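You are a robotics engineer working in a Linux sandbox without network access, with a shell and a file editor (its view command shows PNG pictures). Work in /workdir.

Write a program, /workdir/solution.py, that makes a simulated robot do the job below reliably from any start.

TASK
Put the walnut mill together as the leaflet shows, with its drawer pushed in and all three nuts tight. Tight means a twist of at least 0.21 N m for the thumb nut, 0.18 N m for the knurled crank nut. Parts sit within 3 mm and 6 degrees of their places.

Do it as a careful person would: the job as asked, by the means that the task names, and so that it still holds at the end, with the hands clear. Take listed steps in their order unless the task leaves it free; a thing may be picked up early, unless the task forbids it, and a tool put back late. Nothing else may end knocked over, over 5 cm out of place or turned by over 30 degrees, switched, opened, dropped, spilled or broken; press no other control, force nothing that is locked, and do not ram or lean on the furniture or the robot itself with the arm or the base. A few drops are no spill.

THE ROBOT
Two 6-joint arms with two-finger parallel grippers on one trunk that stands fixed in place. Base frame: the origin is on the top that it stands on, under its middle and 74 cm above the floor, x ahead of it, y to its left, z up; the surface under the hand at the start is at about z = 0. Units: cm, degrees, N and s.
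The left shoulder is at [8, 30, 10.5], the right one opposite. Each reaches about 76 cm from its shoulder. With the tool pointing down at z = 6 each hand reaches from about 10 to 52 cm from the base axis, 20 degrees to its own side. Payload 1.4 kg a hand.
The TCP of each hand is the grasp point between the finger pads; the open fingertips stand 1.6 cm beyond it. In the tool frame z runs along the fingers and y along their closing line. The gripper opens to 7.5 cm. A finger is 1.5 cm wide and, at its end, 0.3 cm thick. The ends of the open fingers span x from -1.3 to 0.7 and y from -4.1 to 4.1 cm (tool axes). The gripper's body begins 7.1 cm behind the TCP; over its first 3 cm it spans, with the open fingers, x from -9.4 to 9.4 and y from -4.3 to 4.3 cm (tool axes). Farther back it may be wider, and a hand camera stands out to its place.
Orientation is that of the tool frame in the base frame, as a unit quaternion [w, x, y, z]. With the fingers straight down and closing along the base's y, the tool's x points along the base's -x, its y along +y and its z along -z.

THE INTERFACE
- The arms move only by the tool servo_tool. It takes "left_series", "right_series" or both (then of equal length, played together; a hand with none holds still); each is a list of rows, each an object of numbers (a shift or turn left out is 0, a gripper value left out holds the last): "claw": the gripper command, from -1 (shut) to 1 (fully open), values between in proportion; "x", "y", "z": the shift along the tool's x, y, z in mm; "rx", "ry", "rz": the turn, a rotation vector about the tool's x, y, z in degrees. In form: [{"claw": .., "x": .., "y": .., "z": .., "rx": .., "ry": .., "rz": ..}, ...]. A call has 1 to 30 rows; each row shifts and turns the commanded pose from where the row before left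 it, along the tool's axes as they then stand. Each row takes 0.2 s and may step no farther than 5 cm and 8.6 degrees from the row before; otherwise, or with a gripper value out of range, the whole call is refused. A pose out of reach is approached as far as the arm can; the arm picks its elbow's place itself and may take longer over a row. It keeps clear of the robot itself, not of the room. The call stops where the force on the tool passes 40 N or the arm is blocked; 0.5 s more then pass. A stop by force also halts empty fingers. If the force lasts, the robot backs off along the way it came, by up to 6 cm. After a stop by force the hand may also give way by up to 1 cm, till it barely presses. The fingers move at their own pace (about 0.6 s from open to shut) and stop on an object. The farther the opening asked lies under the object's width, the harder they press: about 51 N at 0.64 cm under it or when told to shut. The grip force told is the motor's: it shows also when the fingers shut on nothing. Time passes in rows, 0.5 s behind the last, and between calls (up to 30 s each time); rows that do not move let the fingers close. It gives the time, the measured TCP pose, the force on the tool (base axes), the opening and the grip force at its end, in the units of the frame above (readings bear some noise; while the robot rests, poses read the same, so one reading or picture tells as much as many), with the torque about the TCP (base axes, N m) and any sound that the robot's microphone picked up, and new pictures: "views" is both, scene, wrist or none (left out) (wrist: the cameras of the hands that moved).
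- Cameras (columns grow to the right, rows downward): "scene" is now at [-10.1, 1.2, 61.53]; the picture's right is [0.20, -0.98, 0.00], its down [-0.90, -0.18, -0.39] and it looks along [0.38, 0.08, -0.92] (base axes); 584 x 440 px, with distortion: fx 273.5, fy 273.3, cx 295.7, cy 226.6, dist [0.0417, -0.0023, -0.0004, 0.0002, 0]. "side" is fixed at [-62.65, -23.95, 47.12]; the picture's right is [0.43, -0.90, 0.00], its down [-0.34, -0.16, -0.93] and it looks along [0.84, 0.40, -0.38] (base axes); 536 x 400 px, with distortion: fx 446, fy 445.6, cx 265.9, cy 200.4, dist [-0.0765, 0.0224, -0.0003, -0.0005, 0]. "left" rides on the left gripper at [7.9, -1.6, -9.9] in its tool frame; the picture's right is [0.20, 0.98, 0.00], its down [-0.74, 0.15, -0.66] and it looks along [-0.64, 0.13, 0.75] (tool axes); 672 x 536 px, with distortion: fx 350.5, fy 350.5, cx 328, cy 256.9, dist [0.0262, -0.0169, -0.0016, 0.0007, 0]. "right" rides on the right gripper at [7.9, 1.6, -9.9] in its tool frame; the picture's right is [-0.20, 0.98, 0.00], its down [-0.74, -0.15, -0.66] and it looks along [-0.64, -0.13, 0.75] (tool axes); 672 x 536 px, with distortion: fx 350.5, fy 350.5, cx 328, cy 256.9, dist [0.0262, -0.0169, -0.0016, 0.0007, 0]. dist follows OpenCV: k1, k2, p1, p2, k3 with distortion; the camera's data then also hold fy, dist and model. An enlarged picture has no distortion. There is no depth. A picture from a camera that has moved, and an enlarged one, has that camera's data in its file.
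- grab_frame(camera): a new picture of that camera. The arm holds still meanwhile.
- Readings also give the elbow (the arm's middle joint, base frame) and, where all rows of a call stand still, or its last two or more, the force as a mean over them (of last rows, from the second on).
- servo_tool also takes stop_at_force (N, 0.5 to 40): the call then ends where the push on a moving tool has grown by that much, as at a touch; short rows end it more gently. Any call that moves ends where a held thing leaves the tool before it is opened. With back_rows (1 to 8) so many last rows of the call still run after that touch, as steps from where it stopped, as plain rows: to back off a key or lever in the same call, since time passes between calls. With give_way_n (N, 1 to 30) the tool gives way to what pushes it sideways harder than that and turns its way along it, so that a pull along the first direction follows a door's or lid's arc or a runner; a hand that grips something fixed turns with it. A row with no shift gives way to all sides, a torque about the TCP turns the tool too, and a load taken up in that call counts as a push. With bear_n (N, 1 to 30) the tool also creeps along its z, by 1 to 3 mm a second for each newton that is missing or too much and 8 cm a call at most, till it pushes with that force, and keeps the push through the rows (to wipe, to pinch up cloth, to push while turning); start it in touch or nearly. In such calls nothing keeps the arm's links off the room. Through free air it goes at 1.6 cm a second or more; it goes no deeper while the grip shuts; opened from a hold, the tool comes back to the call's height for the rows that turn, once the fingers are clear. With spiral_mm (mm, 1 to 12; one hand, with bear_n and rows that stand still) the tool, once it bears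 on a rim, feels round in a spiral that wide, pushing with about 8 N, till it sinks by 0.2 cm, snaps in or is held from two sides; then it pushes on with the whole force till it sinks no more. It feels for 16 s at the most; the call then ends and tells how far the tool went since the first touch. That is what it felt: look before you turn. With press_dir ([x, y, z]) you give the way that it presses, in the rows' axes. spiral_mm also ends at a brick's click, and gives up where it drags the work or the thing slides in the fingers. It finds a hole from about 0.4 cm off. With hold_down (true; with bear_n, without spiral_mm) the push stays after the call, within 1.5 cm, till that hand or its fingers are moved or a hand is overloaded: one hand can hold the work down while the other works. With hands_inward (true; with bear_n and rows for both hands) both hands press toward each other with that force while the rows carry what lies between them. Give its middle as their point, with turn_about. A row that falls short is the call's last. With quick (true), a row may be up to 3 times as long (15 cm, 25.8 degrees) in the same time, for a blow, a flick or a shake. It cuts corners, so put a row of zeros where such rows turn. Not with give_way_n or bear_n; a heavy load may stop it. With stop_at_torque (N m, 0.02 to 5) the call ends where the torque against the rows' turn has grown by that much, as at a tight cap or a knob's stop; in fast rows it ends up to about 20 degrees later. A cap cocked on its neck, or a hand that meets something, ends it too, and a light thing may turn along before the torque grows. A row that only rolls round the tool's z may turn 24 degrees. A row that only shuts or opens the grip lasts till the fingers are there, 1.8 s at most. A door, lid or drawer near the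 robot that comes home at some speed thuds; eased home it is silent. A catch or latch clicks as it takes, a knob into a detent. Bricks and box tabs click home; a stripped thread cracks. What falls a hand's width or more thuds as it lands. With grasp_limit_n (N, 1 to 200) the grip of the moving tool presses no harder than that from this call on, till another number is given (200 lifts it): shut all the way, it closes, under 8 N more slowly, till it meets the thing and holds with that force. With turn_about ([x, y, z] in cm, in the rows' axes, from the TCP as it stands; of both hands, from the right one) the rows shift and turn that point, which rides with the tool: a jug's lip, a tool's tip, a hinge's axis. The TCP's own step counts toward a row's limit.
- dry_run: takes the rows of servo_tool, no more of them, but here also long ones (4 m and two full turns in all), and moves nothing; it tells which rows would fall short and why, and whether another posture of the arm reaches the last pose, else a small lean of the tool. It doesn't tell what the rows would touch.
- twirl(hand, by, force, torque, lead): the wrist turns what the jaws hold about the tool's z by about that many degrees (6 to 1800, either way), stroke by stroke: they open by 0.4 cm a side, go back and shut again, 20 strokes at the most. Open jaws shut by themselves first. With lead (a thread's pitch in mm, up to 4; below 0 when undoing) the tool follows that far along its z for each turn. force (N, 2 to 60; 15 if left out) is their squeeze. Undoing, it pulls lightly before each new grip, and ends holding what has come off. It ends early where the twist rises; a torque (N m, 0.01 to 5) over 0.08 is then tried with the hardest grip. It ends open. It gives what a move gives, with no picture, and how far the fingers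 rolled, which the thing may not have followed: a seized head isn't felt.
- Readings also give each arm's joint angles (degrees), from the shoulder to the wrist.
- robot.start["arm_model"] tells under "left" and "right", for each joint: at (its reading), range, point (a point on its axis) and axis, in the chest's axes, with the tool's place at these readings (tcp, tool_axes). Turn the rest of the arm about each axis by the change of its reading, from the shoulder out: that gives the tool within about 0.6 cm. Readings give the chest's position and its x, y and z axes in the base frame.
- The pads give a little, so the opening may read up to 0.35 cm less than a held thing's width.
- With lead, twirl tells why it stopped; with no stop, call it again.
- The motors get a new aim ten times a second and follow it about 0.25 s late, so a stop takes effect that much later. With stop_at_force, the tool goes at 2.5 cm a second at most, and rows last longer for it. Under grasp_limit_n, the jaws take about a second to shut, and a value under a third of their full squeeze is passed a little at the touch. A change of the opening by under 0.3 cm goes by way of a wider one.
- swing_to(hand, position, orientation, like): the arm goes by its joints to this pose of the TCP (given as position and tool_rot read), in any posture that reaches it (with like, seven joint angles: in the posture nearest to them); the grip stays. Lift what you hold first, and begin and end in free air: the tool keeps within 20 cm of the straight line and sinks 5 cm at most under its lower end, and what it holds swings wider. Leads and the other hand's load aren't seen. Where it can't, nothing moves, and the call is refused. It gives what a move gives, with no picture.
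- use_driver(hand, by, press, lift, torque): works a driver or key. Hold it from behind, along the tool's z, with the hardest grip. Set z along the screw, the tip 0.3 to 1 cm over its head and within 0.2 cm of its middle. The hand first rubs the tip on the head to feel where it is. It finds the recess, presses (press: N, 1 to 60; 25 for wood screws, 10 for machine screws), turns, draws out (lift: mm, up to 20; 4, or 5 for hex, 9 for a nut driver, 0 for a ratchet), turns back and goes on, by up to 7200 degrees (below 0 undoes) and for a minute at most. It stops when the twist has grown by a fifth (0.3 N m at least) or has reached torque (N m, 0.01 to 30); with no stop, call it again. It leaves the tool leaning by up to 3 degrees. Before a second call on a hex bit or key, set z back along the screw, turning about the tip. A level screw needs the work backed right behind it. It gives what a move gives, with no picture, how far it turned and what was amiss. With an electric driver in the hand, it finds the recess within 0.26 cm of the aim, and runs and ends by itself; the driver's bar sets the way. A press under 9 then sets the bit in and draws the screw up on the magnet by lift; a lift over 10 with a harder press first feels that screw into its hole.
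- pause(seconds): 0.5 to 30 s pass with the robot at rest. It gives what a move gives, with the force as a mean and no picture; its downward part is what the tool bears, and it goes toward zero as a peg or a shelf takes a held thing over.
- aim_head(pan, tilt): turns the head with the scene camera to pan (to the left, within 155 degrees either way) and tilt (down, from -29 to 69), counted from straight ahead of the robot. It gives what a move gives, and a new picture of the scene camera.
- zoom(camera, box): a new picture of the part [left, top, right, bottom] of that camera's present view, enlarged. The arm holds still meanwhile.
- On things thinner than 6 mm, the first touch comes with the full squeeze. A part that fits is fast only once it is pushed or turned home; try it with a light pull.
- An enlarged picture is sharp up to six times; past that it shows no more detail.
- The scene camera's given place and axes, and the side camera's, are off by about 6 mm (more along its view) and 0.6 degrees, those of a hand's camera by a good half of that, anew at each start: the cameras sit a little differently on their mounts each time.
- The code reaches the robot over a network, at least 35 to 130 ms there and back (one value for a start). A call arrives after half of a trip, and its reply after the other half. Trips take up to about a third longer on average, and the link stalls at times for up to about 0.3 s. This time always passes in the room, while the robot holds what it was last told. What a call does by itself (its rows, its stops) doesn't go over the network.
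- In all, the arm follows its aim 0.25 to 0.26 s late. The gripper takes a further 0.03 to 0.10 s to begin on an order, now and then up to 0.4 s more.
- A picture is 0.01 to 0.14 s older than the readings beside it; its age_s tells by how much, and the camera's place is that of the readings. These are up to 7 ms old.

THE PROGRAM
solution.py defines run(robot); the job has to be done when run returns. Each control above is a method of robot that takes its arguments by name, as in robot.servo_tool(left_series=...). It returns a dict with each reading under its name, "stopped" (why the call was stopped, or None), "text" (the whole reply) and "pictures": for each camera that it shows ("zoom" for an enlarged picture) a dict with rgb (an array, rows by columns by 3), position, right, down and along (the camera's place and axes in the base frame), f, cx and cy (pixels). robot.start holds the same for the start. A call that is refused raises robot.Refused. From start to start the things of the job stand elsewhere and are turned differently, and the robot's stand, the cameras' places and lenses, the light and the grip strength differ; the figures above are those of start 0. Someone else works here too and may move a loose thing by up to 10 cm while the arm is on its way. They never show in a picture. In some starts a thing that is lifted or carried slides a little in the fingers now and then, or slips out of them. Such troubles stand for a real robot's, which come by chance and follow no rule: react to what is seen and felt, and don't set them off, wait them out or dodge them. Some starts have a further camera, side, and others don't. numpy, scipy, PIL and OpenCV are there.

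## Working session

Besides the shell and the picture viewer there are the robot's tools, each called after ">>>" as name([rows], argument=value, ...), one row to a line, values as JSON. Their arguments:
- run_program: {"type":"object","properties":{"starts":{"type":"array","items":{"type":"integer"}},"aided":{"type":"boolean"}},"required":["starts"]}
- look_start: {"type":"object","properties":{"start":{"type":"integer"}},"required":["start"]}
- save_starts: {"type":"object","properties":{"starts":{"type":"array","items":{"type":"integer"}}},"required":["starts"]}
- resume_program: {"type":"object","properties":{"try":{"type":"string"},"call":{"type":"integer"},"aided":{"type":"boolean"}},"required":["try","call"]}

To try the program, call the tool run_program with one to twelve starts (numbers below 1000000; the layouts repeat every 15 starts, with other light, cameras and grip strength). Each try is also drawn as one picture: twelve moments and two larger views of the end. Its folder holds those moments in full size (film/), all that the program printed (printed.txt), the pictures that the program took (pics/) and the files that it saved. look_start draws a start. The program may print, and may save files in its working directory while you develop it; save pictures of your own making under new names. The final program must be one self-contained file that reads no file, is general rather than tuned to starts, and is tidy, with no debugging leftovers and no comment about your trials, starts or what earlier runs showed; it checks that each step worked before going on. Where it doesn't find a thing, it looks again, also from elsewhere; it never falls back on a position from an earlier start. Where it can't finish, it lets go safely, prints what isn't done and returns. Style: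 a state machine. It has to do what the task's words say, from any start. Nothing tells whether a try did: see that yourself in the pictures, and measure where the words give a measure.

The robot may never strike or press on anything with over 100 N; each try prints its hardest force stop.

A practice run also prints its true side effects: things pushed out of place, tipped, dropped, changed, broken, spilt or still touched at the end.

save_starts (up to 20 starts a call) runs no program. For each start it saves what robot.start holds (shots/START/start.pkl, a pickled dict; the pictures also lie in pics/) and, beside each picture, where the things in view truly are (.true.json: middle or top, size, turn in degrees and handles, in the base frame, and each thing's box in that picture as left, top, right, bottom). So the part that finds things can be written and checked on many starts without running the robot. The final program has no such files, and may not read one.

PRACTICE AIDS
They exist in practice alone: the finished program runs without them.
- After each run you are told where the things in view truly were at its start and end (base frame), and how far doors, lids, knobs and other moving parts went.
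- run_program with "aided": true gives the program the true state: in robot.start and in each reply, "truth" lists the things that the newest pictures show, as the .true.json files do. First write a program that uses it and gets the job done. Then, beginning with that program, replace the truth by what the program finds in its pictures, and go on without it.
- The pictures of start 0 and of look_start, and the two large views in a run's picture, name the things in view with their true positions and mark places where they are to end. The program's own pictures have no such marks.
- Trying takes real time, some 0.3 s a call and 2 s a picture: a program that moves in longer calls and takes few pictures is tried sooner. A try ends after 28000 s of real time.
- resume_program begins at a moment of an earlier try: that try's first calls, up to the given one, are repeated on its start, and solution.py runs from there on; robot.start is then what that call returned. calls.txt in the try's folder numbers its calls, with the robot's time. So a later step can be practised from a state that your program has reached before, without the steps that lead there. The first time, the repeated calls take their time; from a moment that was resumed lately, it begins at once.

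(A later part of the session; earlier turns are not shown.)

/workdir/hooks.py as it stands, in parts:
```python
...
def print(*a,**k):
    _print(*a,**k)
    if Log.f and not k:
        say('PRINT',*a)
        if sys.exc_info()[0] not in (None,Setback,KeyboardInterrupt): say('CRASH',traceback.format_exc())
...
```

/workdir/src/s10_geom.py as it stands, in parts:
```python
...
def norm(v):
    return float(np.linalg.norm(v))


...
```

```bash
cd /workdir && cat src/s45_kinds.py src/s60_find.py; ls runs | tail -14; cat runs/038_*/printed.txt | cut -c1-160 | head -80
```

```text
# ----------------------------------------------------------------------------
# How each part can lie and be held.
# ----------------------------------------------------------------------------

ROUND = np.arange(0, 360, 10)
LEANS = np.arange(-180, 180, 5)
SEEN, CLEARLY_SEEN = 0.42, 0.7


class Kind:
    """A kind of part.

    turns: the turns about its axis that make no difference to a hand.
    pinches: where the pads may hold it: (pose with y along the closing line, width, how poor a hold it is).
    tips: how it can lie on the table, as turns from upright; the usual way comes first.
    marks: the shape by which an almost round part shows its turn, and after how many degrees that repeats.
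    slants: how it can lie with one end propped on another thing.
    seen: the share of its edges that a picture must show; a long part shows many even when it has slid lengthwise.
    """

    def __init__(self, name, shape, colours, turns, pinches, tips, marks=None, slants=(), seen=SEEN):
        self.name, self.shape, self.pinches, self.marks, self.seen = name, shape, pinches, marks, seen
        self.colours, self.round = colours.split(), turns is ROUND
        self.flips = [turned_about(tip, shape.middle) for tip in tips if tip is UPSIDE_DOWN]
        self.turns = rot_z(np.array(turns, float))
        self.rests, self.slants = ([moved(tip, -UP * apply(tip, shape.corners)[:, 2].min()) for tip in some]
                                   for some in (tips, slants))

    def lying(self, rest, step):
        """One way of lying at all the turns that differ, with the middle over the origin."""
        period = 360 / len(self.turns) if abs(rest[2, 2]) > 0.99 else 360
        return rot_z(np.arange(0, period, step)) @ moved(rest, apply(rest, self.shape.middle) * (-1, -1, 0))

    def alike(self, places):
        return (np.array(places)[:, None] @ self.turns).reshape(-1, 4, 4)

    @cached_property
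    def grasps(self):
        """The tool's poses on the part, with their widths and costs."""
        found = []
        for pinch, width, cost in self.pinches:
            tools = pinch @ rot_y(-LEANS) @ DOWN @ shift(*-PAD)
            fingers = FINGER_BALLS[:, :3] + np.outer(FINGER_BALLS[:, 4], (0, width / 2 + 0.3, 0))
            palm = ARM_BALLS["left"][ARM_BALLS["left"][:, 4] == 6]
            room = self.shape.distance(apply(tools, palm[:, :3]).reshape(-1, 3)).reshape(len(tools), -1) - palm[:, 3]
            clear = ~self.shape.contains(apply(tools, fingers)).any(1) & (room.min(1) > 0.8)
            found += [(tool, width, cost) for tool in tools[clear]]
        return [np.array(column) for column in zip(*found)]


def both_ways(*pinches):
    return [(at @ rot_z(angle), width, cost) for at, width, cost in pinches for angle in (0, 180)]


def across(width, *heights):
    """Pinches across a round part; the first height is the best."""
    return [(shift(z=z), width, 0.3 * k) for k, z in enumerate(heights)]


UPRIGHT, UPSIDE_DOWN, ON_EDGE = np.eye(4), rot_y(180), rot_y(90)
DRAWER_KNOB, CRANK_KNOB, KNOB_WIDTH = vec(0, -6.65, 2.4), vec(8.25, 0, 3.0), 2.52
KINDS = {kind.name: kind for kind in (
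    Kind("base", BASE, "green mahogany", [0], [], [UPRIGHT]),
    Kind("leaflet", LEAFLET, "paper", [0], [], [UPRIGHT]),
    Kind("drawer", DRAWER, "pine mahogany", [0],
         both_ways(*[(shift(x, -4.03, 3.3), 1.15, 0.1 * abs(x)) for x in (-1.5, 0, 1.5)],
                   *[(flat_pose(x, -0.8, 90, 2.8), 0.35, 0.4) for x in (-4.22, 4.22)], (flat_pose(0, -6.2, 90, 2.4), 1.8, 4.0)),
         [UPRIGHT, UPSIDE_DOWN @ rot_x(3), ON_EDGE @ rot_z(-4.4), rot_y(-90) @ rot_z(4.4), rot_x(-90)]),
    Kind("block", BLOCK, "pine", [0, 90, 180, 270], [], [UPRIGHT]),
    Kind("bridge", BRIDGE, "green", [0, 180], [(shift(x, 0, 0.95), 3.0, 0.15 * abs(x)) for x in (-4.2, -2.5, 0, 2.5, 4.2)],
         [UPRIGHT, rot_x(90)], seen=0.6),
    Kind("crank", CRANK, "green pine", [0],
         both_ways(*[(flat_pose(0, 0, angle, 0.92), 2.6, abs(angle) / 60) for angle in (-24, -12, 0, 12, 24)],
                   *[(shift(x, 0, 0.9), 1.64, 0.1 * x) for x in (2.8, 4.8)],
                   *[(shift(*CRANK_KNOB) @ rot_z(angle), KNOB_WIDTH, 1.5) for angle in range(0, 180, 12)]),
         [UPRIGHT, rot_y(158.5), rot_x(90), rot_x(-90)]),
    Kind("hopper", HOPPER, "cream", ROUND,
         [(shift(0, y, 4.95), 0.3, 0.0) for y in (-4.15, 4.15)] + [(shift(z=0.5), 6.6, 2.0)],
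         [UPRIGHT, UPSIDE_DOWN, rot_y(76.6)]),
    Kind("spindle", SPINDLE, "steel", ROUND, across(1.2, 9.0, 7.8, 6.8, 10.2) + [(shift(z=11.4), 1.2, 5.0)],
         [rot_y(96.5)], (Shape(SPINDLE.solids[1]), 90), rot_y(vec(84, 72, 60, 108)), seen=0.47),
    Kind("burr ring", RING, "steel", [0, 180],
         [(flat_pose(0, 0, angle, 1.8), 5.2, 0.0) for angle in range(0, 180, 15)]
         + [(rot_z(angle) @ shift(0, y, 1.8), 0.75, 0.7) for angle in range(0, 180, 15) for y in (-2.22, 2.22)]
         + [(flat_pose(0, 0, 90, 0.6), 5.2, 1.0)],
         [UPRIGHT, UPSIDE_DOWN, ON_EDGE], (Shape(*RING.solids[1:], vague=[rod(2.65, -1, 3)]), 180)),
    Kind("bushing", BUSHING, "brass", ROUND, across(2.6, 1.98, 1.2), [UPRIGHT, UPSIDE_DOWN, ON_EDGE]),
    Kind("thumb nut", THUMB_NUT, "black", ROUND, across(2.96, 1.1, 0.4), [UPRIGHT, UPSIDE_DOWN, ON_EDGE]),
    Kind("crank nut", CRANK_NUT, "steel", ROUND, across(2.54, 1.1, 0.4), [UPRIGHT, UPSIDE_DOWN, ON_EDGE]))}


class Part(Body):
    """handled: it has been lifted and not set down since, so it may have fallen any way up."""

    def __init__(self, kind, base):
        super().__init__(kind.shape, base)
        self.kind = kind
        self.found = self.handled = False
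        self.missed_at = []
        self.turned = 0.0

    @property
    def lies_as_usual(self):
        return len(self.kind.rests) == 1 or angle_between(self.world[2, :3], self.kind.rests[0][2, :3]) < 30


@contextmanager
def disregarded(parts):
    """Has some found parts out of the plans for a while."""
    for part in parts:
        part.found = False
    try:
        yield
    finally:
        for part in parts:
            part.found = True


# ----------------------------------------------------------------------------
# Finding the parts, and whatever else stands on the table.
# ----------------------------------------------------------------------------

# Brightness, redness and blueness against the table's, as logarithms: their middles and their half ranges.
COLOURS = {
    "bare table": ((0, 0, 0), (0.13, 0.035, 0.05)), "table": ((-0.15, 0.01, -0.01), (0.8, 0.07, 0.085)),
    "green": ((-0.7, -0.32, -0.02), (0.9, 0.24, 0.16)), "mahogany": ((-0.9, 0.32, -0.12), (1.0, 0.2, 0.25)),
    "pine": ((-0.35, 0.2, -0.26), (0.9, 0.12, 0.2)), "brass": ((-0.6, 0.22, -0.7), (1.1, 0.2, 0.42)),
    "steel": ((-0.25, -0.035, 0.125), (1.0, 0.07, 0.1)), "black": ((-1.3, -0.04, 0.14), (0.8, 0.09, 0.18)),
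    "cream": ((-0.25, 0.01, -0.04), (0.8, 0.07, 0.1)), "paper": ((0.1, -0.02, 0.1), (0.7, 0.07, 0.09))}
FULL_CIRCLE = np.array([heading(angle) for angle in range(0, 360, 30)])
FOUND = 0.7

Sighting = namedtuple("Sighting", "merit pose middle fit")


def hull_of(points):
    """The ground cells within the convex hull of some points."""
    inside = np.zeros(GRID_CELLS[:2], np.uint8)
    cv2.fillConvexPoly(inside, cv2.convexHull(np.round(points - GRID_LOW)[:, 1::-1].astype(np.int32)), 1)
    return inside > 0


def ground_near(points, radius):
    """The ground cells under balls round some points."""
    return (cdist(GROUND[..., :2].reshape(-1, 2), np.array(points)[:, :2]) < radius).any(1).reshape(GRID_CELLS[:2])


def table_top(votes):
    """The convex stretch of ground cells that were mostly seen as table (positive) and not as something else (negative)."""
    pieces = ndimage.label(ndimage.binary_opening(votes > 0, iterations=2))[0]
    sizes = np.bincount(pieces.ravel(), minlength=2)[1:]
    top = pieces == 1 + sizes.argmax()
    top = hull_of(np.vstack([GROUND[top], *ROOT.values()]))
    for piece in 1 + np.flatnonzero(sizes > 60):
        wider = hull_of(GROUND[top | (pieces == piece)])
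        added = np.sign(votes[wider & ~top])
        if added.sum() > 0.4 * abs(added).sum():
            top = wider
    return top


class Scan:
    """A picture sorted by colour against the table, whose own colour is taken from some points on it."""

    def __init__(self, picture, table_points, known):
        self.picture, self.known = picture, []
        self.covered = picture.masked[::2, ::2].copy()
        for body in known:
            self.cover(body)
        tints = np.log(cv2.pyrDown(picture.rgb.astype(np.float32)) + 8) @ np.float32([[0, 1, 0], [1, -1, -1], [0, 0, 1]])
        shown = table_points[self.sees(table_points)]
        table = usual = np.median(self.at(tints, shown) if len(shown) > 20 else tints.reshape(-1, 3), 0)
        coarse = cv2.resize(tints, (146, 110), interpolation=cv2.INTER_AREA)
        for _ in range(3):
            weight = np.exp(-0.5 * (((coarse - table) / (0.4, 0.025, 0.03)) ** 2).sum(2, keepdims=True))
            sums = cv2.GaussianBlur(np.dstack([weight * coarse, weight]), (0, 0), 6)
            table = (sums[..., :3] + 0.02 * usual) / (sums[..., 3:] + 0.02)
        self.tints = tints - cv2.resize(table.astype(np.float32), tints.shape[1::-1])

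    def cover(self, body):
        """Leaves a known body out of the search."""
        self.known.append(body)
        for lump in body.shape.lumps:
            pixels, depth = self.picture.project(apply(body.world, lump))
            if depth.min() > 1:
                outline = cv2.convexHull(np.clip(pixels / 2, -9000, 9000).astype(np.int32))
                cv2.fillConvexPoly(self.covered, outline, 1)
                cv2.polylines(self.covered, [outline], True, 1, 4)

    def under(self, image, pixels):
        column, row = np.moveaxis(np.clip(pixels, 0, self.picture.size - 2) / 2 + 0.5, -1, 0)
        return image[row.astype(int), column.astype(int)]

    def at(self, image, points):
        return self.under(image, self.picture.project(points)[0])

    def sees(self, points):
        return self.picture.shows(self.picture.project(points)[0]) & (self.at(self.covered, points) == 0)

    def coloured(self, *names):
        return np.any([(((self.tints - np.float32(middle)) / np.float32(span)) ** 2).sum(2) < 1
                       for middle, span in map(COLOURS.get, names)], 0) & (self.covered == 0)

    def clutter(self, most):
        """How high an unknown thing that stands on each ground cell may be."""
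        table, seen = self.coloured("table"), self.sees(GROUND)
        feet = ndimage.binary_opening(seen & ~self.at(table, GROUND), np.ones((3, 3)))
        feet = ndimage.binary_dilation(feet, iterations=3, mask=~seen)
        columns = GROUND[feet][:, None] + np.outer(np.arange(1, most), UP)
        heights = np.zeros(feet.shape)
        heights[feet] = 1 + np.cumprod(ndimage.uniform_filter1d(1.0 * self.at(table, columns), 7) < 0.9, 1).sum(1)
        return heights


class Search:
    """Looks for one part in a scan: first by its colours, then by its edges."""

    def __init__(self, scan, part):
        self.scan, self.part, self.shape = scan, part, part.shape
        self.step = float(np.clip((self.shape.high - self.shape.low).min() / 8, 0.5, 2))
        free = (scan.covered == 0) & ~scan.coloured("bare table")
        alike, table = scan.coloured(*part.kind.colours), scan.coloured("table")
        own, strange = free & alike, free & ~table & (self.shape.radius < 12)
        alike |= free & table & ("steel" in part.kind.colours)  # Steel mirrors the table.
        self.table = ndimage.binary_erosion(table & ~alike & (self.shape.radius > 8), iterations=2)
        self.inside = cv2.GaussianBlur(np.float32(np.maximum(own, 0.5 * alike) + 0.35 * scan.covered), (0, 0), 1)
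        self.not_outside = cv2.GaussianBlur(np.float32(np.maximum(own, 0.8 * strange) + 0.2 * scan.covered), (0, 0), 1)

    def fill(self, poses):
        """How well the part, in each of many poses, covers a patch of its colours, and all of it."""
        ways, picture = FULL_CIRCLE[:, :2], self.scan.picture
        pixels, depth = picture.project(apply(poses, self.shape.hull))
        margin = (0.5 + 0.04 * self.shape.radius) * picture.focal / depth[:, :1, None]
        rim = np.take_along_axis(pixels, (pixels @ ways.T).argmax(1)[..., None], 1) + margin * ways
        sides = np.roll(rim, 1, 1) - rim
        around = np.mean([self.scan.under(self.not_outside, rim + share * sides) for share in (0.2, 0.5, 0.8)], 0)
        inside = self.scan.at(self.inside, apply(poses, self.shape.core[:40])).mean(1)
        return inside - np.average(around, 1, np.linalg.norm(sides, axis=2))

    def guesses(self, rest, top, count):
        """The likeliest poses on the table top in which the part lies in one way."""
        poses = self.part.kind.lying(rest, 10)
        cells = np.mgrid[:GRID_CELLS[0] - 1:self.step, :GRID_CELLS[1] - 1:self.step, :1].reshape(3, -1)
        spots = cells.T[top[tuple(cells[:2].round().astype(int))]] + GRID_LOW
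        near = apply(poses[0], self.shape.middle) + FULL_CIRCLE[::2] * np.hypot(*apply(poses[0], self.shape.core).T[:2]).min()
        spots = spots[self.scan.at(self.inside, spots[:, None] + near).max(1) > 0.55]
        merit = np.array([self.fill(moved(np.tile(p, (len(spots), 1, 1)), spots)) for p in poses])
        for _ in range(count):
            if merit.max(initial=0) > 0.05:
                k, spot = np.unravel_index(merit.argmax(), merit.shape)
                yield moved(poses[k], spots[spot])
                similar = abs(wrap(np.arange(len(poses)) - k, len(poses))) < 5
                merit[np.ix_(similar, np.linalg.norm(spots - spots[spot], axis=1) < 1 + 0.4 * self.shape.radius)] = 0

    def rate(self, guess, *more_pictures):
        part = self.part.put(self.part.parent, guess).loosen_flat(0.1 + 0.7 * self.step, 6)
        propped = min(abs(tilt_of(guess) - tilt_of(rest)) for rest in part.kind.rests) > 8
        part.loosen(*(0.5, 4.0) if propped else (0.15, 2.0) if tilt_of(guess) > 10 else (0.03, 0.2), shift(*part.middle))
        fit = Fit([(picture, part) for picture in (self.scan.picture, *more_pictures)], self.scan.known).search(900)
        core = apply(part.world, self.shape.core[:60])
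        room = np.min([body.distance(core) for body in self.scan.known], 0)
        merit = (fit.support() + 0.4 * self.fill(part.world[None])[0]
                 - (0.03 if part.handled else 0.12) * (not part.lies_as_usual)
                 - np.mean(room < -0.3) - 0.1 * propped * np.clip(room.min() - 0.5, 0.3, 2)
                 - 0.5 * max(0.5 - self.scan.sees(core).mean(), 0)
                 - 1.5 * self.scan.at(self.table, apply(part.world, self.shape.skin)).mean()
                 - 0.07 * min(sum(norm(part.middle - spot) < 1.5 for spot in part.missed_at), 3))
        return Sighting(merit, part.world, part.middle, fit.undo())

    def find(self, top):
        """Fits the part to the likeliest places on the table top, and makes sure in an enlarged picture."""
        rests, reach = self.part.kind.rests + self.part.kind.slants, self.shape.radius
        sightings = [self.rate(guess) for rest in rests for guess in self.guesses(rest, top, 10 if rest is rests[0] else 3)]
        sightings = sorted((s for s in sightings if s.merit > FOUND - 0.15), key=lambda s: -s.merit)[:8]
        while sightings:
            middle = sightings[0].middle
            close_up = self.scan.picture.camera.close_up(middle, reach + 2)
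            here = [s.pose for s in sightings if norm(s.middle - middle) < reach]
            sightings = [s for s in sightings if norm(s.middle - middle) >= reach]
            best = max((self.rate(guess, close_up) for guess in (*here, here[0] @ rot_z(180))), key=lambda s: s.merit)
            if best.merit > FOUND:
                best.fit.accept()
                self.scan.cover(self.part)
                return True
        return False
037_start95
037_start99
038_start101
038_start102
038_start103
038_start104
038_start105
038_start106
038_start108
038_start110
038_start115
038_start96
038_start97
038_start98
The mill is put together.
fetch: the spindle is not in the hand
set_down: the left arm was stopped on its way
The mill is put together.
The mill is put together.
screw: the fingers met something at the thumb nut
screw: the left arm was stopped on its way
screw: the fingers met something at the thumb nut
The mill is put together.
fetch: the bridge is not where it was
fetch: the fingers met something beside the crank
The mill is put together.
fetch: the thumb nut is not where it was
The mill is put together.
The mill is put together.
The mill is put together.
fetch: the thumb nut is not where it was
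The mill is put together.
The mill is put together.
choose: no burr ring is to be seen
The mill is put together.
```

```bash
cd /workdir && cp -r src bak/src_p && cp solution.py bak/final_p.py && md5sum solution.py
```

```text
c443072c2333a856094b76dfbd0bb67b  solution.py
```

>>> run_program(starts=[125,126,127,128,129,130,131,132,133,134], aided=false)

```text
start 125: the program ran to its end; ended at 1539 s after 958 calls; force stops 0; side effects: none; picture: runs/039_start125/film.png
truly, at the start (base frame, cm): walnut mill base middle [28.8, 19.3, 9.4], turned 171.0 degrees; nut drawer middle [52.6, 27.6, 2.3], turned -141.0 degrees; burr ring middle [64.4, 22.4, 1.0], turned -54.0 degrees; burr spindle middle [15.7, -4.9, 1.2], turned -156.0 degrees; mill hopper middle [61.3, 40.6, 2.7], turned 67.0 degrees; bridge bar middle [9.1, -18.1, 0.5], turned -71.0 degrees; brass bushing middle [30.1, 41.4, 1.1], turned -103.0 degrees; mill crank middle [44.6, 2.7, 2.2], turned 13.0 degrees; thumb nut middle [25.5, -16.9, 0.7], turned -95.0 degrees; thumb nut middle [34.2, 0.0, 0.7], turned -52.0 degrees; knurled crank nut middle [49.9, 17.5, 0.7], turned 127.0 degrees; bag of walnuts middle [20.5, -38.9, 9.5], turned -147.0 degrees; spindle block middle [30.1, -6.0, 1.5], turned -135.0 degrees; leaflet middle [56.8, -9.3, 13.3], turned -132.0 degrees; tea tin middle [2.5, -59.8, 5.8], turned -124.0 degrees
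truly, at the end (base frame, cm): walnut mill base middle [28.8, 19.3, 9.4], turned 171.0 degrees; nut drawer middle [28.8, 19.0, 3.9], turned 171.0 degrees; burr ring middle [28.5, 16.8, 10.8], turned -8.0 degrees; burr spindle middle [28.4, 16.8, 14.1], turned 146.0 degrees; mill hopper middle [28.6, 16.8, 13.3], turned -5.0 degrees; bridge bar middle [28.5, 16.8, 16.5], turned 172.0 degrees; brass bushing middle [28.4, 16.8, 17.1], turned -113.0 degrees; mill crank middle [26.4, 13.1, 21.4], turned -120.0 degrees; thumb nut middle [23.2, 17.6, 17.7], turned -113.0 degrees; thumb nut middle [33.7, 16.0, 17.7], turned -165.0 degrees; knurled crank nut middle [28.4, 16.7, 20.7], turned 103.0 degrees; bag of walnuts middle [20.5, -38.9, 9.5], turned -147.0 degrees; spindle block middle [30.1, -6.0, 1.5], turned -135.0 degrees; leaflet middle [56.8, -9.3, 13.3], turned -132.0 degrees
The thumb nut took a twist of 0.45 N m.
The thumb nut took a twist of 0.46 N m.
The crank nut took a twist of 0.36 N m.
The mill is put together.

start 126: the program ran to its end; ended at 1752 s after 1038 calls; force stops 0; side effects: none; picture: runs/039_start126/film.png
truly, at the start (base frame, cm): walnut mill base middle [31.3, 20.0, 9.4], turned -98.0 degrees; nut drawer middle [41.4, 41.1, 2.3], turned -65.0 degrees; burr ring middle [67.6, 32.4, 1.0], turned 18.0 degrees; burr spindle middle [30.0, -12.0, 1.2], turned 74.0 degrees; mill hopper middle [72.9, 18.8, 2.7], turned -107.0 degrees; bridge bar middle [22.3, -11.8, 0.5], turned 124.0 degrees; brass bushing middle [49.8, 52.5, 1.1], turned 42.0 degrees; mill crank middle [32.0, -28.8, 2.2], turned 46.0 degrees; thumb nut middle [45.8, 9.4, 0.7], turned 124.0 degrees; thumb nut middle [15.9, 8.6, 0.7],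 turned 63.0 degrees; knurled crank nut middle [34.3, -0.4, 0.7], turned 93.0 degrees; bag of walnuts middle [20.5, -38.9, 9.5], turned -147.0 degrees; spindle block middle [30.1, -6.0, 1.5], turned -135.0 degrees; leaflet middle [57.4, -9.5, 13.3], turned -135.0 degrees; tea tin middle [2.5, -59.8, 5.8], turned -124.0 degrees
truly, at the end (base frame, cm): walnut mill base middle [31.3, 20.0, 9.4], turned -98.0 degrees; nut drawer middle [31.5, 20.1, 3.9], turned -98.0 degrees; burr ring middle [33.8, 19.7, 10.8], turned -97.0 degrees; burr spindle middle [33.7, 19.7, 14.1], turned 113.0 degrees; mill hopper middle [33.9, 19.7, 13.3], turned -90.0 degrees; bridge bar middle [33.8, 19.8, 16.5], turned 83.0 degrees; brass bushing middle [33.7, 19.7, 17.1], turned -52.0 degrees; mill crank middle [29.9, 17.6, 21.3], turned -152.0 degrees; thumb nut middle [34.5, 25.0, 17.7], turned -24.0 degrees; thumb nut middle [33.1, 14.5, 17.7], turned 49.0 degrees; knurled crank nut middle [33.6, 19.7, 20.7], turned 118.0 degrees; bag of walnuts middle [20.5, -38.9, 9.5], turned -147.0 degrees; spindle block middle [30.1, -6.0, 1.5], turned -135.0 degrees; leaflet middle [57.4, -9.5, 13.3], turned -135.0 degrees
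The thumb nut took a twist of 0.44 N m.
The thumb nut took a twist of 0.39 N m.
The crank nut took a twist of 0.40 N m.
The mill is put together.

start 127: the program ran to its end; ended at 1608 s after 1067 calls; force stops 0; side effects: none; picture: runs/039_start127/film.png
truly, at the start (base frame, cm): walnut mill base middle [41.8, 8.0, 9.4], turned 150.0 degrees; nut drawer middle [43.7, 35.6, 2.3], turned -153.0 degrees; burr ring middle [26.3, 25.6, 1.0], turned 71.0 degrees; burr spindle middle [24.8, 14.9, 1.2], turned 127.0 degrees; mill hopper middle [64.3, 29.5, 2.7], turned 124.0 degrees; bridge bar middle [36.6, -27.3, 0.5], turned 169.0 degrees; brass bushing middle [37.0, 25.5, 1.1], turned -28.0 degrees; mill crank middle [13.8, -5.0, 2.2], turned 54.0 degrees; thumb nut middle [16.3, 5.8, 0.7], turned 120.0 degrees; thumb nut middle [6.6, -14.4, 0.7], turned 100.0 degrees; knurled crank nut middle [17.2, 22.9, 0.7], turned -54.0 degrees; bag of walnuts middle [20.5, -38.9, 9.5], turned -147.0 degrees; spindle block middle [30.1, -6.0, 1.5], turned -135.0 degrees; leaflet middle [60.4, -5.5, 13.3], turned -138.0 degrees; tea tin middle [2.5, -59.8, 5.8], turned -124.0 degrees
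truly, at the end (base frame, cm): walnut mill base middle [41.8, 8.0, 9.4], turned 150.0 degrees; nut drawer middle [41.7, 7.7, 3.9], turned 150.0 degrees; burr ring middle [40.5, 5.9, 10.8], turned -30.0 degrees; burr spindle middle [40.5, 6.0, 14.1], turned -22.0 degrees; mill hopper middle [40.5, 5.8, 13.3], turned 57.0 degrees; bridge bar middle [40.5, 5.9, 16.5], turned -30.0 degrees; brass bushing middle [40.5, 6.0, 17.1], turned -45.0 degrees; mill crank middle [41.8, 10.1, 21.3], turned 72.0 degrees; thumb nut middle [36.0, 8.5, 17.7], turned 80.0 degrees; thumb nut middle [45.1, 3.2, 17.7], turned 133.0 degrees; knurled crank nut middle [40.5, 6.1, 20.7], turned -141.0 degrees; bag of walnuts middle [20.5, -38.9, 9.5], turned -147.0 degrees; spindle block middle [30.1, -6.0, 1.5], turned -135.0 degrees; leaflet middle [60.4, -5.5, 13.3], turned -138.0 degrees
The thumb nut took a twist of 0.40 N m.
The thumb nut took a twist of 0.39 N m.
The crank nut took a twist of 0.31 N m.
The mill is put together.

start 128: the program ran to its end; ended at 1760 s after 1092 calls; force stops 0; side effects: none; picture: runs/039_start128/film.png
truly, at the start (base frame, cm): walnut mill base middle [16.1, 13.7, 9.4], turned -86.0 degrees; nut drawer middle [24.2, 34.9, 2.3], turned 132.0 degrees; burr ring middle [6.6, 53.3, 1.0], turned 113.0 degrees; burr spindle middle [43.7, 22.1, 1.2], turned 36.0 degrees; mill hopper middle [46.1, 55.3, 2.7], turned 89.0 degrees; bridge bar middle [38.8, -7.3, 0.5], turned -95.0 degrees; brass bushing middle [40.5, 40.2, 1.1], turned -121.0 degrees; mill crank middle [13.5, -8.4, 2.2], turned 102.0 degrees; thumb nut middle [31.6, 23.3, 0.7], turned 91.0 degrees; thumb nut middle [47.2, 11.8, 0.7], turned -80.0 degrees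; knurled crank nut middle [53.5, -2.7, 0.7], turned 84.0 degrees; bag of walnuts middle [57.0, -23.0, 9.5], turned -102.0 degrees; leaflet middle [62.2, 21.7, 13.3], turned -91.0 degrees; spindle block middle [40.5, 7.0, 1.5], turned -90.0 degrees; tea tin middle [59.0, -50.5, 5.8], turned -79.0 degrees; walnut baklava middle [36.4, -58.1, 1.7], turned -60.0 degrees
truly, at the end (base frame, cm): walnut mill base middle [15.8, 14.2, 9.4], turned -90.0 degrees; nut drawer middle [16.0, 14.1, 3.9], turned -90.0 degrees; burr ring middle [18.3, 14.2, 10.8], turned -90.0 degrees; burr spindle middle [18.3, 14.3, 14.1], turned 78.0 degrees; mill hopper middle [18.4, 14.1, 13.3], turned 25.0 degrees; bridge bar middle [18.2, 14.2, 16.5], turned -90.0 degrees; brass bushing middle [18.3, 14.3, 17.2], turned 165.0 degrees; mill crank middle [22.5, 13.9, 21.4], turned -7.0 degrees; thumb nut middle [18.3, 19.5, 17.7], turned -106.0 degrees; thumb nut middle [18.3, 8.9, 17.7], turned -5.0 degrees; knurled crank nut middle [18.4, 14.4, 20.7], turned 38.0 degrees; bag of walnuts middle [57.0, -23.0, 9.5], turned -102.0 degrees; walnut baklava middle [36.4, -58.1, 1.7], turned -60.0 degrees; tea tin middle [59.0, -50.5, 5.8], turned -79.0 degrees; pistachio baklava middle [29.6, -58.1, 1.7], turned -60.0 degrees; chocolate baklava middle [43.2, -58.1, 1.7], turned -60.0 degrees
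The thumb nut took a twist of 0.37 N m.
The thumb nut took a twist of 0.52 N m.
The crank nut took a twist of 0.45 N m.
The mill is put together.

start 129: the program ran to its end; ended at 1788 s after 1137 calls; force stops 0; side effects: none; picture: runs/039_start129/film.png
truly, at the start (base frame, cm): walnut mill base middle [30.5, 10.0, 9.4], turned 50.0 degrees; nut drawer middle [51.9, 21.6, 2.3], turned 123.0 degrees; burr ring middle [57.9, 37.0, 1.0], turned 133.0 degrees; burr spindle middle [15.5, 17.6, 1.2], turned 142.0 degrees; mill hopper middle [66.4, 27.6, 2.7], turned -37.0 degrees; bridge bar middle [20.8, -22.4, 0.5], turned -101.0 degrees; brass bushing middle [47.1, 34.8, 1.1], turned -161.0 degrees; mill crank middle [8.5, -7.1, 2.2], turned -81.0 degrees; thumb nut middle [9.4, 2.7, 0.7], turned -143.0 degrees; thumb nut middle [-2.8, -10.4, 0.7], turned 122.0 degrees; knurled crank nut middle [18.8, 2.3, 0.7], turned 33.0 degrees; bag of walnuts middle [17.0, -42.4, 9.5], turned -147.0 degrees; spindle block middle [26.5, -9.5, 1.5], turned -135.0 degrees; leaflet middle [55.3, -7.4, 13.3], turned -128.0 degrees; cinnamon tin middle [82.7, 23.3, 6.4], turned -124.0 degrees
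truly, at the end (base frame, cm): walnut mill base middle [30.5, 10.0, 9.4], turned 50.0 degrees; nut drawer middle [30.2, 10.1, 3.9], turned 50.0 degrees; burr ring middle [28.5, 11.6, 10.8], turned 50.0 degrees; burr spindle middle [28.6, 11.6, 14.1], turned 42.0 degrees; mill hopper middle [28.6, 11.5, 13.3], turned -84.0 degrees; bridge bar middle [28.6, 11.7, 16.5], turned -130.0 degrees; brass bushing middle [28.6, 11.7, 17.1], turned 5.0 degrees; mill crank middle [31.5, 8.7, 21.4], turned -47.0 degrees; thumb nut middle [32.0, 15.7, 17.7], turned -120.0 degrees; thumb nut middle [25.2, 7.6, 17.7], turned 56.0 degrees; knurled crank nut middle [28.7, 11.7, 20.7], turned -44.0 degrees; bag of walnuts middle [17.0, -42.4, 9.5], turned -147.0 degrees
fetch: the bushing is not where it was
fetch: the spindle is not in the hand
fetch: the bushing is not in the hand
The thumb nut took a twist of 0.38 N m.
The thumb nut took a twist of 0.46 N m.
The crank nut took a twist of 0.65 N m.
The mill is put together.

start 130: the program ran to its end; ended at 1644 s after 1067 calls; force stops 0; side effects: none; picture: runs/039_start130/film.png
truly, at the start (base frame, cm): walnut mill base middle [34.4, 25.3, 9.4], turned 61.0 degrees; nut drawer middle [57.4, 43.8, 2.3], turned -177.0 degrees; burr ring middle [40.2, 41.9, 1.0], turned 55.0 degrees; burr spindle middle [35.5, 3.5, 1.2], turned -121.0 degrees; mill hopper middle [48.7, 11.9, 2.7], turned 115.0 degrees; bridge bar middle [4.4, -14.1, 0.5], turned 37.0 degrees; brass bushing middle [49.8, 29.9, 1.1], turned -111.0 degrees; mill crank middle [16.7, -3.4, 2.2], turned 23.0 degrees; thumb nut middle [18.4, -13.6, 0.7], turned 20.0 degrees; thumb nut middle [40.5, 4.2, 0.7], turned -9.0 degrees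; knurled crank nut middle [33.4, -22.4, 0.7], turned 52.0 degrees; bag of walnuts middle [20.5, -38.9, 9.5], turned -147.0 degrees; spindle block middle [30.1, -6.0, 1.5], turned -135.0 degrees; leaflet middle [59.9, -5.3, 13.3], turned -132.0 degrees; tea tin middle [2.5, -59.8, 5.8], turned -124.0 degrees
truly, at the end (base frame, cm): walnut mill base middle [34.4, 25.3, 9.4], turned 61.0 degrees; nut drawer middle [34.2, 25.5, 3.9], turned 61.0 degrees; burr ring middle [32.2, 26.5, 10.8], turned 61.0 degrees; burr spindle middle [32.2, 26.5, 14.1], turned 28.0 degrees; mill hopper middle [32.3, 26.5, 13.3], turned 130.0 degrees; bridge bar middle [32.2, 26.6, 16.5], turned 61.0 degrees; brass bushing middle [32.2, 26.5, 17.1], turned -12.0 degrees; mill crank middle [34.3, 22.8, 21.4], turned -62.0 degrees; thumb nut middle [34.7, 31.2, 17.7], turned 28.0 degrees; thumb nut middle [29.6, 21.9, 17.7], turned -63.0 degrees; knurled crank nut middle [32.3, 26.4, 20.7], turned 26.0 degrees; bag of walnuts middle [20.5, -38.9, 9.5], turned -147.0 degrees; spindle block middle [30.1, -6.0, 1.5], turned -135.0 degrees; leaflet middle [59.9, -5.3, 13.3], turned -132.0 degrees
fetch: the burr ring is not where it was
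The thumb nut took a twist of 0.39 N m.
The thumb nut took a twist of 0.39 N m.
The crank nut took a twist of 0.48 N m.
The mill is put together.

start 131: the program ran to its end; ended at 1509 s after 949 calls; force stops 0; side effects: none; picture: runs/039_start131/film.png
truly, at the start (base frame, cm): walnut mill base middle [18.8, -11.2, 9.4], turned -86.0 degrees; nut drawer middle [17.6, 11.4, 2.3], turned 85.0 degrees; burr ring middle [43.6, 6.5, 1.0], turned 74.0 degrees; burr spindle middle [19.9, -28.7, 1.2], turned 51.0 degrees; mill hopper middle [34.1, 20.0, 2.7], turned -101.0 degrees; bridge bar middle [44.3, -38.4, 0.5], turned 96.0 degrees; brass bushing middle [32.4, 37.6, 1.1], turned -22.0 degrees; mill crank middle [30.2, -33.0, 2.2], turned -80.0 degrees; thumb nut middle [40.5, -3.3, 0.7], turned -21.0 degrees; thumb nut middle [42.6, -14.0, 0.7], turned -55.0 degrees; knurled crank nut middle [36.6, -15.9, 0.7], turned 4.0 degrees; spindle block middle [40.5, -23.0, 1.5], turned -90.0 degrees; cinnamon tin middle [57.0, 40.0, 6.4], turned -79.0 degrees; bag of walnuts middle [57.0, -53.0, 9.5], turned -102.0 degrees; leaflet middle [61.8, -5.3, 13.3], turned -87.0 degrees
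truly, at the end (base frame, cm): walnut mill base middle [18.8, -11.2, 9.4], turned -86.0 degrees; nut drawer middle [19.0, -11.1, 3.9], turned -86.0 degrees; burr ring middle [21.3, -11.0, 10.8], turned 93.0 degrees; burr spindle middle [21.4, -11.2, 14.1], turned 61.0 degrees; mill hopper middle [21.3, -11.1, 13.3], turned -136.0 degrees; bridge bar middle [21.3, -11.1, 16.5], turned -87.0 degrees; brass bushing middle [21.4, -11.2, 17.1], turned -132.0 degrees; mill crank middle [25.2, -12.9, 21.3], turned -24.0 degrees; thumb nut middle [21.7, -16.3, 17.7], turned -1.0 degrees; thumb nut middle [20.9, -5.8, 17.7], turned -122.0 degrees; knurled crank nut middle [21.4, -11.2, 20.7], turned -159.0 degrees; cinnamon tin middle [57.0, 40.0, 6.4], turned -79.0 degrees; spindle block middle [40.5, -23.0, 1.5], turned -90.0 degrees; bag of walnuts middle [57.0, -53.0, 9.5], turned -102.0 degrees
The thumb nut took a twist of 0.42 N m.
The thumb nut took a twist of 0.40 N m.
The crank nut took a twist of 0.63 N m.
The mill is put together.

start 132: the program ran to its end; ended at 1521 s after 953 calls; force stops 0; side effects: none; picture: runs/039_start132/film.png
truly, at the start (base frame, cm): walnut mill base middle [26.8, 12.1, 9.4], turned -139.0 degrees; nut drawer middle [36.6, 28.3, 2.3], turned 141.0 degrees; burr ring middle [55.4, 45.2, 1.0], turned 3.0 degrees; burr spindle middle [9.3, -10.2, 1.2], turned 112.0 degrees; mill hopper middle [51.6, 18.2, 2.7], turned -98.0 degrees; bridge bar middle [29.9, -15.6, 0.5], turned 46.0 degrees; brass bushing middle [53.5, 33.6, 1.1], turned 80.0 degrees; mill crank middle [14.9, -15.1, 2.2], turned 75.0 degrees; thumb nut middle [44.5, 4.4, 0.7], turned -44.0 degrees; thumb nut middle [15.9, 0.9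, 0.7], turned -62.0 degrees; knurled crank nut middle [41.9, -1.1, 0.7], turned -2.0 degrees; bag of walnuts middle [17.0, -42.4, 9.5], turned -147.0 degrees; spindle block middle [26.5, -9.5, 1.5], turned -135.0 degrees; leaflet middle [52.8, -13.8, 13.3], turned -133.0 degrees; cinnamon tin middle [82.7, 23.3, 6.4], turned -124.0 degrees
truly, at the end (base frame, cm): walnut mill base middle [26.8, 12.1, 9.4], turned -139.0 degrees; nut drawer middle [26.9, 11.9, 3.9], turned -139.0 degrees; burr ring middle [28.4, 10.2, 10.8], turned -138.0 degrees; burr spindle middle [28.4, 10.3, 14.1], turned 14.0 degrees; mill hopper middle [28.5, 10.1, 13.3], turned -100.0 degrees; bridge bar middle [28.4, 10.2, 16.5], turned 42.0 degrees; brass bushing middle [28.3, 10.3, 17.1], turned 87.0 degrees; mill crank middle [27.2, 14.3, 21.4], turned 104.0 degrees; thumb nut middle [32.4, 13.7, 17.7], turned -43.0 degrees; thumb nut middle [24.4, 6.7, 17.7], turned -88.0 degrees; knurled crank nut middle [28.3, 10.3, 20.7], turned 9.0 degrees; bag of walnuts middle [17.0, -42.4, 9.5], turned -147.0 degrees; leaflet middle [52.8, -13.8, 13.3], turned -133.0 degrees
The thumb nut took a twist of 0.41 N m.
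The thumb nut took a twist of 0.36 N m.
The crank nut took a twist of 0.48 N m.
The mill is put together.

start 133: the program ran to its end; ended at 1848 s after 1145 calls; force stops 0; side effects: none; picture: runs/039_start133/film.png
truly, at the start (base frame, cm): walnut mill base middle [40.2, -2.6, 9.4], turned 2.0 degrees; nut drawer middle [22.6, -3.9, 2.3], turned 106.0 degrees; burr ring middle [20.0, 9.3, 1.0], turned -95.0 degrees; burr spindle middle [26.9, 12.9, 1.2], turned -13.0 degrees; mill hopper middle [4.5, 11.6, 2.7], turned 100.0 degrees; bridge bar middle [65.1, -8.3, 0.5], turned 51.0 degrees; brass bushing middle [31.2, -17.4, 1.1], turned 4.0 degrees; mill crank middle [54.4, -4.7, 2.2], turned 105.0 degrees; thumb nut middle [62.3, 7.3, 0.7], turned -66.0 degrees; thumb nut middle [49.0, 18.0, 0.7], turned -39.0 degrees; knurled crank nut middle [38.0, 10.9, 0.7], turned 42.0 degrees; leaflet middle [34.3, 35.4, 13.3], turned 0.0 degrees; spindle block middle [53.0, 10.5, 1.5], turned 0.0 degrees; cinnamon tin middle [-10.0, 27.0, 6.4], turned 11.0 degrees
truly, at the end (base frame, cm): walnut mill base middle [40.2, -2.7, 9.4], turned 2.0 degrees; nut drawer middle [40.1, -2.4, 3.9], turned 2.0 degrees; burr ring middle [40.1, -0.1, 10.8], turned -179.0 degrees; burr spindle middle [40.1, -0.1, 14.1], turned 2.0 degrees; mill hopper middle [40.1, 0.0, 13.3], turned 41.0 degrees; bridge bar middle [40.1, -0.2, 16.5], turned 2.0 degrees; brass bushing middle [40.0, -0.1, 17.2], turned 17.0 degrees; mill crank middle [39.7, 4.1, 21.4], turned 95.0 degrees; thumb nut middle [34.8, -0.3, 17.7], turned 126.0 degrees; thumb nut middle [45.4, 0.0, 17.7], turned -5.0 degrees; knurled crank nut middle [40.0, 0.0, 20.7], turned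 2.0 degrees; leaflet middle [34.4, 35.4, 13.3], turned 0.0 degrees
The thumb nut took a twist of 0.63 N m.
The thumb nut took a twist of 0.51 N m.
The crank nut took a twist of 0.41 N m.
The mill is put together.

start 134: the program ran to its end; ended at 1856 s after 1193 calls; force stops 0; side effects: none; picture: runs/039_start134/film.png
truly, at the start (base frame, cm): walnut mill base middle [20.6, 17.8, 9.4], turned 6.0 degrees; nut drawer middle [21.1, 39.6, 2.3], turned 124.0 degrees; burr ring middle [20.7, 60.9, 1.0], turned -107.0 degrees; burr spindle middle [41.5, 38.3, 1.2], turned -35.0 degrees; mill hopper middle [43.7, 56.8, 2.7], turned 125.0 degrees; bridge bar middle [36.8, -6.7, 0.5], turned 109.0 degrees; brass bushing middle [30.3, 51.3, 1.1], turned 111.0 degrees; mill crank middle [48.6, -4.5, 2.2], turned -77.0 degrees; thumb nut middle [35.5, 24.1, 0.7], turned 124.0 degrees; thumb nut middle [44.5, 17.5, 0.7], turned -15.0 degrees; knurled crank nut middle [22.5, 1.8, 0.7], turned -118.0 degrees; bag of walnuts middle [57.0, -23.0, 9.5], turned -102.0 degrees; tea tin middle [59.0, -50.5, 5.8], turned -79.0 degrees; chocolate baklava middle [43.2, -58.1, 1.7], turned -60.0 degrees; spindle block middle [40.5, 7.0, 1.5], turned -90.0 degrees; baklava tray middle [33.0, -66.0, 0.6], turned -90.0 degrees
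truly, at the end (base frame, cm): walnut mill base middle [20.7, 17.9, 9.4], turned 6.0 degrees; nut drawer middle [20.8, 18.1, 3.9], turned 6.0 degrees; burr ring middle [20.4, 20.3, 10.8], turned -175.0 degrees; burr spindle middle [20.5, 20.3, 14.1], turned -179.0 degrees; mill hopper middle [20.4, 20.4, 13.3], turned 28.0 degrees; bridge bar middle [20.5, 20.4, 16.5], turned -174.0 degrees; brass bushing middle [20.6, 20.3, 17.1], turned 51.0 degrees; mill crank middle [21.0, 16.2, 21.4], turned -84.0 degrees; thumb nut middle [15.2, 19.8, 17.7], turned 54.0 degrees; thumb nut middle [25.7, 20.9, 17.7], turned 10.0 degrees; knurled crank nut middle [20.6, 20.3, 20.7], turned -131.0 degrees; bag of walnuts middle [57.0, -23.0, 9.5], turned -102.0 degrees; tea tin middle [59.0, -50.5, 5.8], turned -79.0 degrees; walnut baklava middle [36.4, -58.1, 1.7], turned -60.0 degrees; pistachio baklava middle [29.6, -58.1, 1.7], turned -60.0 degrees; chocolate baklava middle [43.2, -58.1, 1.7], turned -60.0 degrees
screw: the fingers met something at the thumb nut
screw: the fingers met something at the thumb nut
screw: the fingers met something at the thumb nut
The thumb nut took a twist of 0.36 N m.
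The thumb nut took a twist of 0.43 N m.
fetch: the crank nut is not where it was
The crank nut took a twist of 0.37 N m.
The mill is put together.
```

```bash
cd /workdir && ls runs/039_start134 runs/039_start134/film; cat > /tmp/meas.py <<'EOF'
import numpy as np,math
# start: base(x,y,turn), drawer, ring, spindle, hopper, bridge, bushing, crank, nut, nut, cranknut
D={
125:[(28.8,19.3,171),(28.8,19.0,171),(28.5,16.8,-8),(28.4,16.8,146),(28.6,16.8),(28.5,16.8,172),(28.4,16.8),(26.4,13.1,-120),(23.2,17.6),(33.7,16.0),(28.4,16.7)],
126:[(31.3,20.0,-98),(31.5,20.1,-98),(33.8,19.7,-97),(33.7,19.7,113),(33.9,19.7),(33.8,19.8,83),(33.7,19.7),(29.9,17.6,-152),(34.5,25.0),(33.1,14.5),(33.6,19.7)],
127:[(41.8,8.0,150),(41.7,7.7,150),(40.5,5.9,-30),(40.5,6.0,-22),(40.5,5.8),(40.5,5.9,-30),(40.5,6.0),(41.8,10.1,72),(36.0,8.5),(45.1,3.2),(40.5,6.1)],
128:[(15.8,14.2,-90),(16.0,14.1,-90),(18.3,14.2,-90),(18.3,14.3,78),(18.4,14.1),(18.2,14.2,-90),(18.3,14.3),(22.5,13.9,-7),(18.3,19.5),(18.3,8.9),(18.4,14.4)],
129:[(30.5,10.0,50),(30.2,10.1,50),(28.5,11.6,50),(28.6,11.6,42),(28.6,11.5),(28.6,11.7,-130),(28.6,11.7),(31.5,8.7,-47),(32.0,15.7),(25.2,7.6),(28.7,11.7)],
130:[(34.4,25.3,61),(34.2,25.5,61),(32.2,26.5,61),(32.2,26.5,28),(32.3,26.5),(32.2,26.6,61),(32.2,26.5),(34.3,22.8,-62),(34.7,31.2),(29.6,21.9),(32.3,26.4)],
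131:[(18.8,-11.2,-86),(19.0,-11.1,-86),(21.3,-11.0,93),(21.4,-11.2,61),(21.3,-11.1),(21.3,-11.1,-87),(21.4,-11.2),(25.2,-12.9,-24),(21.7,-16.3),(20.9,-5.8),(21.4,-11.2)],
132:[(26.8,12.1,-139),(26.9,11.9,-139),(28.4,10.2,-138),(28.4,10.3,14),(28.5,10.1),(28.4,10.2,42),(28.3,10.3),(27.2,14.3,104),(32.4,13.7),(24.4,6.7),(28.3,10.3)],
133:[(40.2,-2.7,2),(40.1,-2.4,2),(40.1,-0.1,-179),(40.1,-0.1,2),(40.1,0.0),(40.1,-0.2,2),(40.0,-0.1),(39.7,4.1,95),(34.8,-0.3),(45.4,0.0),(40.0,0.0)],
134:[(20.7,17.9,6),(20.8,18.1,6),(20.4,20.3,-175),(20.5,20.3,-179),(20.4,20.4),(20.5,20.4,-174),(20.6,20.3),(21.0,16.2,-84),(15.2,19.8),(25.7,20.9),(20.6,20.3)]}
w=lambda a,p:(a+p/2)%p-p/2
for s,v in D.items():
    x,y,t=v[0]; c,si=math.cos(math.radians(t)),math.sin(math.radians(t))
    loc=lambda p:np.array([c*(p[0]-x)+si*(p[1]-y),-si*(p[0]-x)+c*(p[1]-y)-2.5])
    hub=(v[7][0]-4.1*math.cos(math.radians(v[7][2])),v[7][1]-4.1*math.sin(math.radians(v[7][2])))
    e=[np.linalg.norm(loc(v[1])-(0,-2.25))]+[np.linalg.norm(loc(p)) for p in (*v[2:7],hub,v[10])]+[np.linalg.norm(abs(loc(p))-(5.3,0)) for p in v[8:10]]
    print(s,'mm',np.round(10*np.array(e),1),'turn ring',w(v[2][2]-t,180),'bridge',w(v[5][2]-t,180),'crank on square',w(v[7][2]-v[3][2],90))
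EOF
python3 /tmp/meas.py; cat turns.py | head -30
```

```text
runs/039_start134:
calls.txt
film
film.png
pics
printed.txt
solution.py

runs/039_start134/film:
00_0s.png
01_85s.png
02_296s.png
03_741s.png
04_1124s.png
05_1185s.png
06_1252s.png
07_1296s.png
08_1471s.png
09_1480s.png
10_1562s.png
11_1856s.png
125 mm [0.7 1.  0.3 1.9 1.  0.3 1.8 1.3 0.7 0.6] turn ring 1.0 bridge 1.0 crank on square 4.0
126 mm [1.4 0.5 0.9 1.3 1.5 0.9 2.9 1.8 1.  1.1] turn ring 1.0 bridge 1.0 crank on square 5.0
127 mm [0.9 0.8 1.7 0.6 0.8 1.7 3.7 2.7 0.4 0.4] turn ring 0.0 bridge 0.0 crank on square 4.0
128 mm [1.1 0.  1.  1.4 1.  1.  2.4 2.2 0.  0. ] turn ring 0.0 bridge 0.0 crank on square 5.0
129 mm [1.2 0.9 0.2 1.1 0.9 0.9 1.5 1.5 0.3 0.6] turn ring 0.0 bridge 0.0 crank on square 1.0
130 mm [0.8 0.2 0.2 0.9 0.9 0.2 1.9 1.4 1.  0.5] turn ring 0.0 bridge 0.0 crank on square 0.0
131 mm [1.  0.3 2.  0.7 0.7 2.  2.6 2.  0.4 0.7] turn ring -1.0 bridge -1.0 crank on square 5.0
132 mm [0.7 0.4 1.  1.3 0.4 1.6 2.7 1.6 0.4 0.5] turn ring 1.0 bridge 1.0 crank on square 0.0
133 mm [1.  1.  1.  2.  0.1 1.5 2.2 2.3 0.9 0.2] turn ring -1.0 bridge 0.0 crank on square 3.0
134 mm [1.4 0.9 1.1 0.4 0.6 1.8 1.7 1.8 0.5 0.4] turn ring -1.0 bridge 0.0 crank on square 5.0
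import sys,pickle,glob,re,numpy as np
wrap=lambda a:(a+180)%360-180
for d in sorted(glob.glob('/workdir/runs/%03d_*'%int(sys.argv[1]))):
    if len(sys.argv)>2 and not d.endswith('start'+sys.argv[2]): continue
    L=pickle.load(open(d+'/log.pkl','rb')); tr=open(d+'/trace.txt').read().split('\n')
    S=[(int(l.split()[0]),l.split()[2],l.split()[3]) for l in tr if ' STATE ' in l]
    tight={int(l.split()[0]):float(re.search(r'Tz (\S+)',l)[1]) for l in tr if 'press<tighten' in l}
    print(d[14:])
    for (n,st,nm),(n2,_,_) in zip(S,S[1:]):
        if st!='screw' or nm!='crank': continue
        last=None; tot=0; o=''
        for k,name,kw,r in L:
            if not n-12<=k<=n2+5: continue
            T={t['name']:t for t in r.get('truth') or []}
            if 'knurled crank nut' not in T or 'burr spindle' not in T: continue
            a=T['knurled crank nut']['yaw']-T['burr spindle']['yaw']
            if last is not None: tot-=wrap(a-last)
            last=a
            c=T.get('mill crank')
            if k in tight or k>=n2-1: o+=f" {tot-2160:.0f}"+(f"({100*tight[k]:.0f})" if k in tight else '')+(f"[{T['burr spindle']['yaw']:.0f},{c['yaw']:.0f},{c['tilt']:.0f}]" if len(sys.argv)>2 else '')
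        print(n,o)
```

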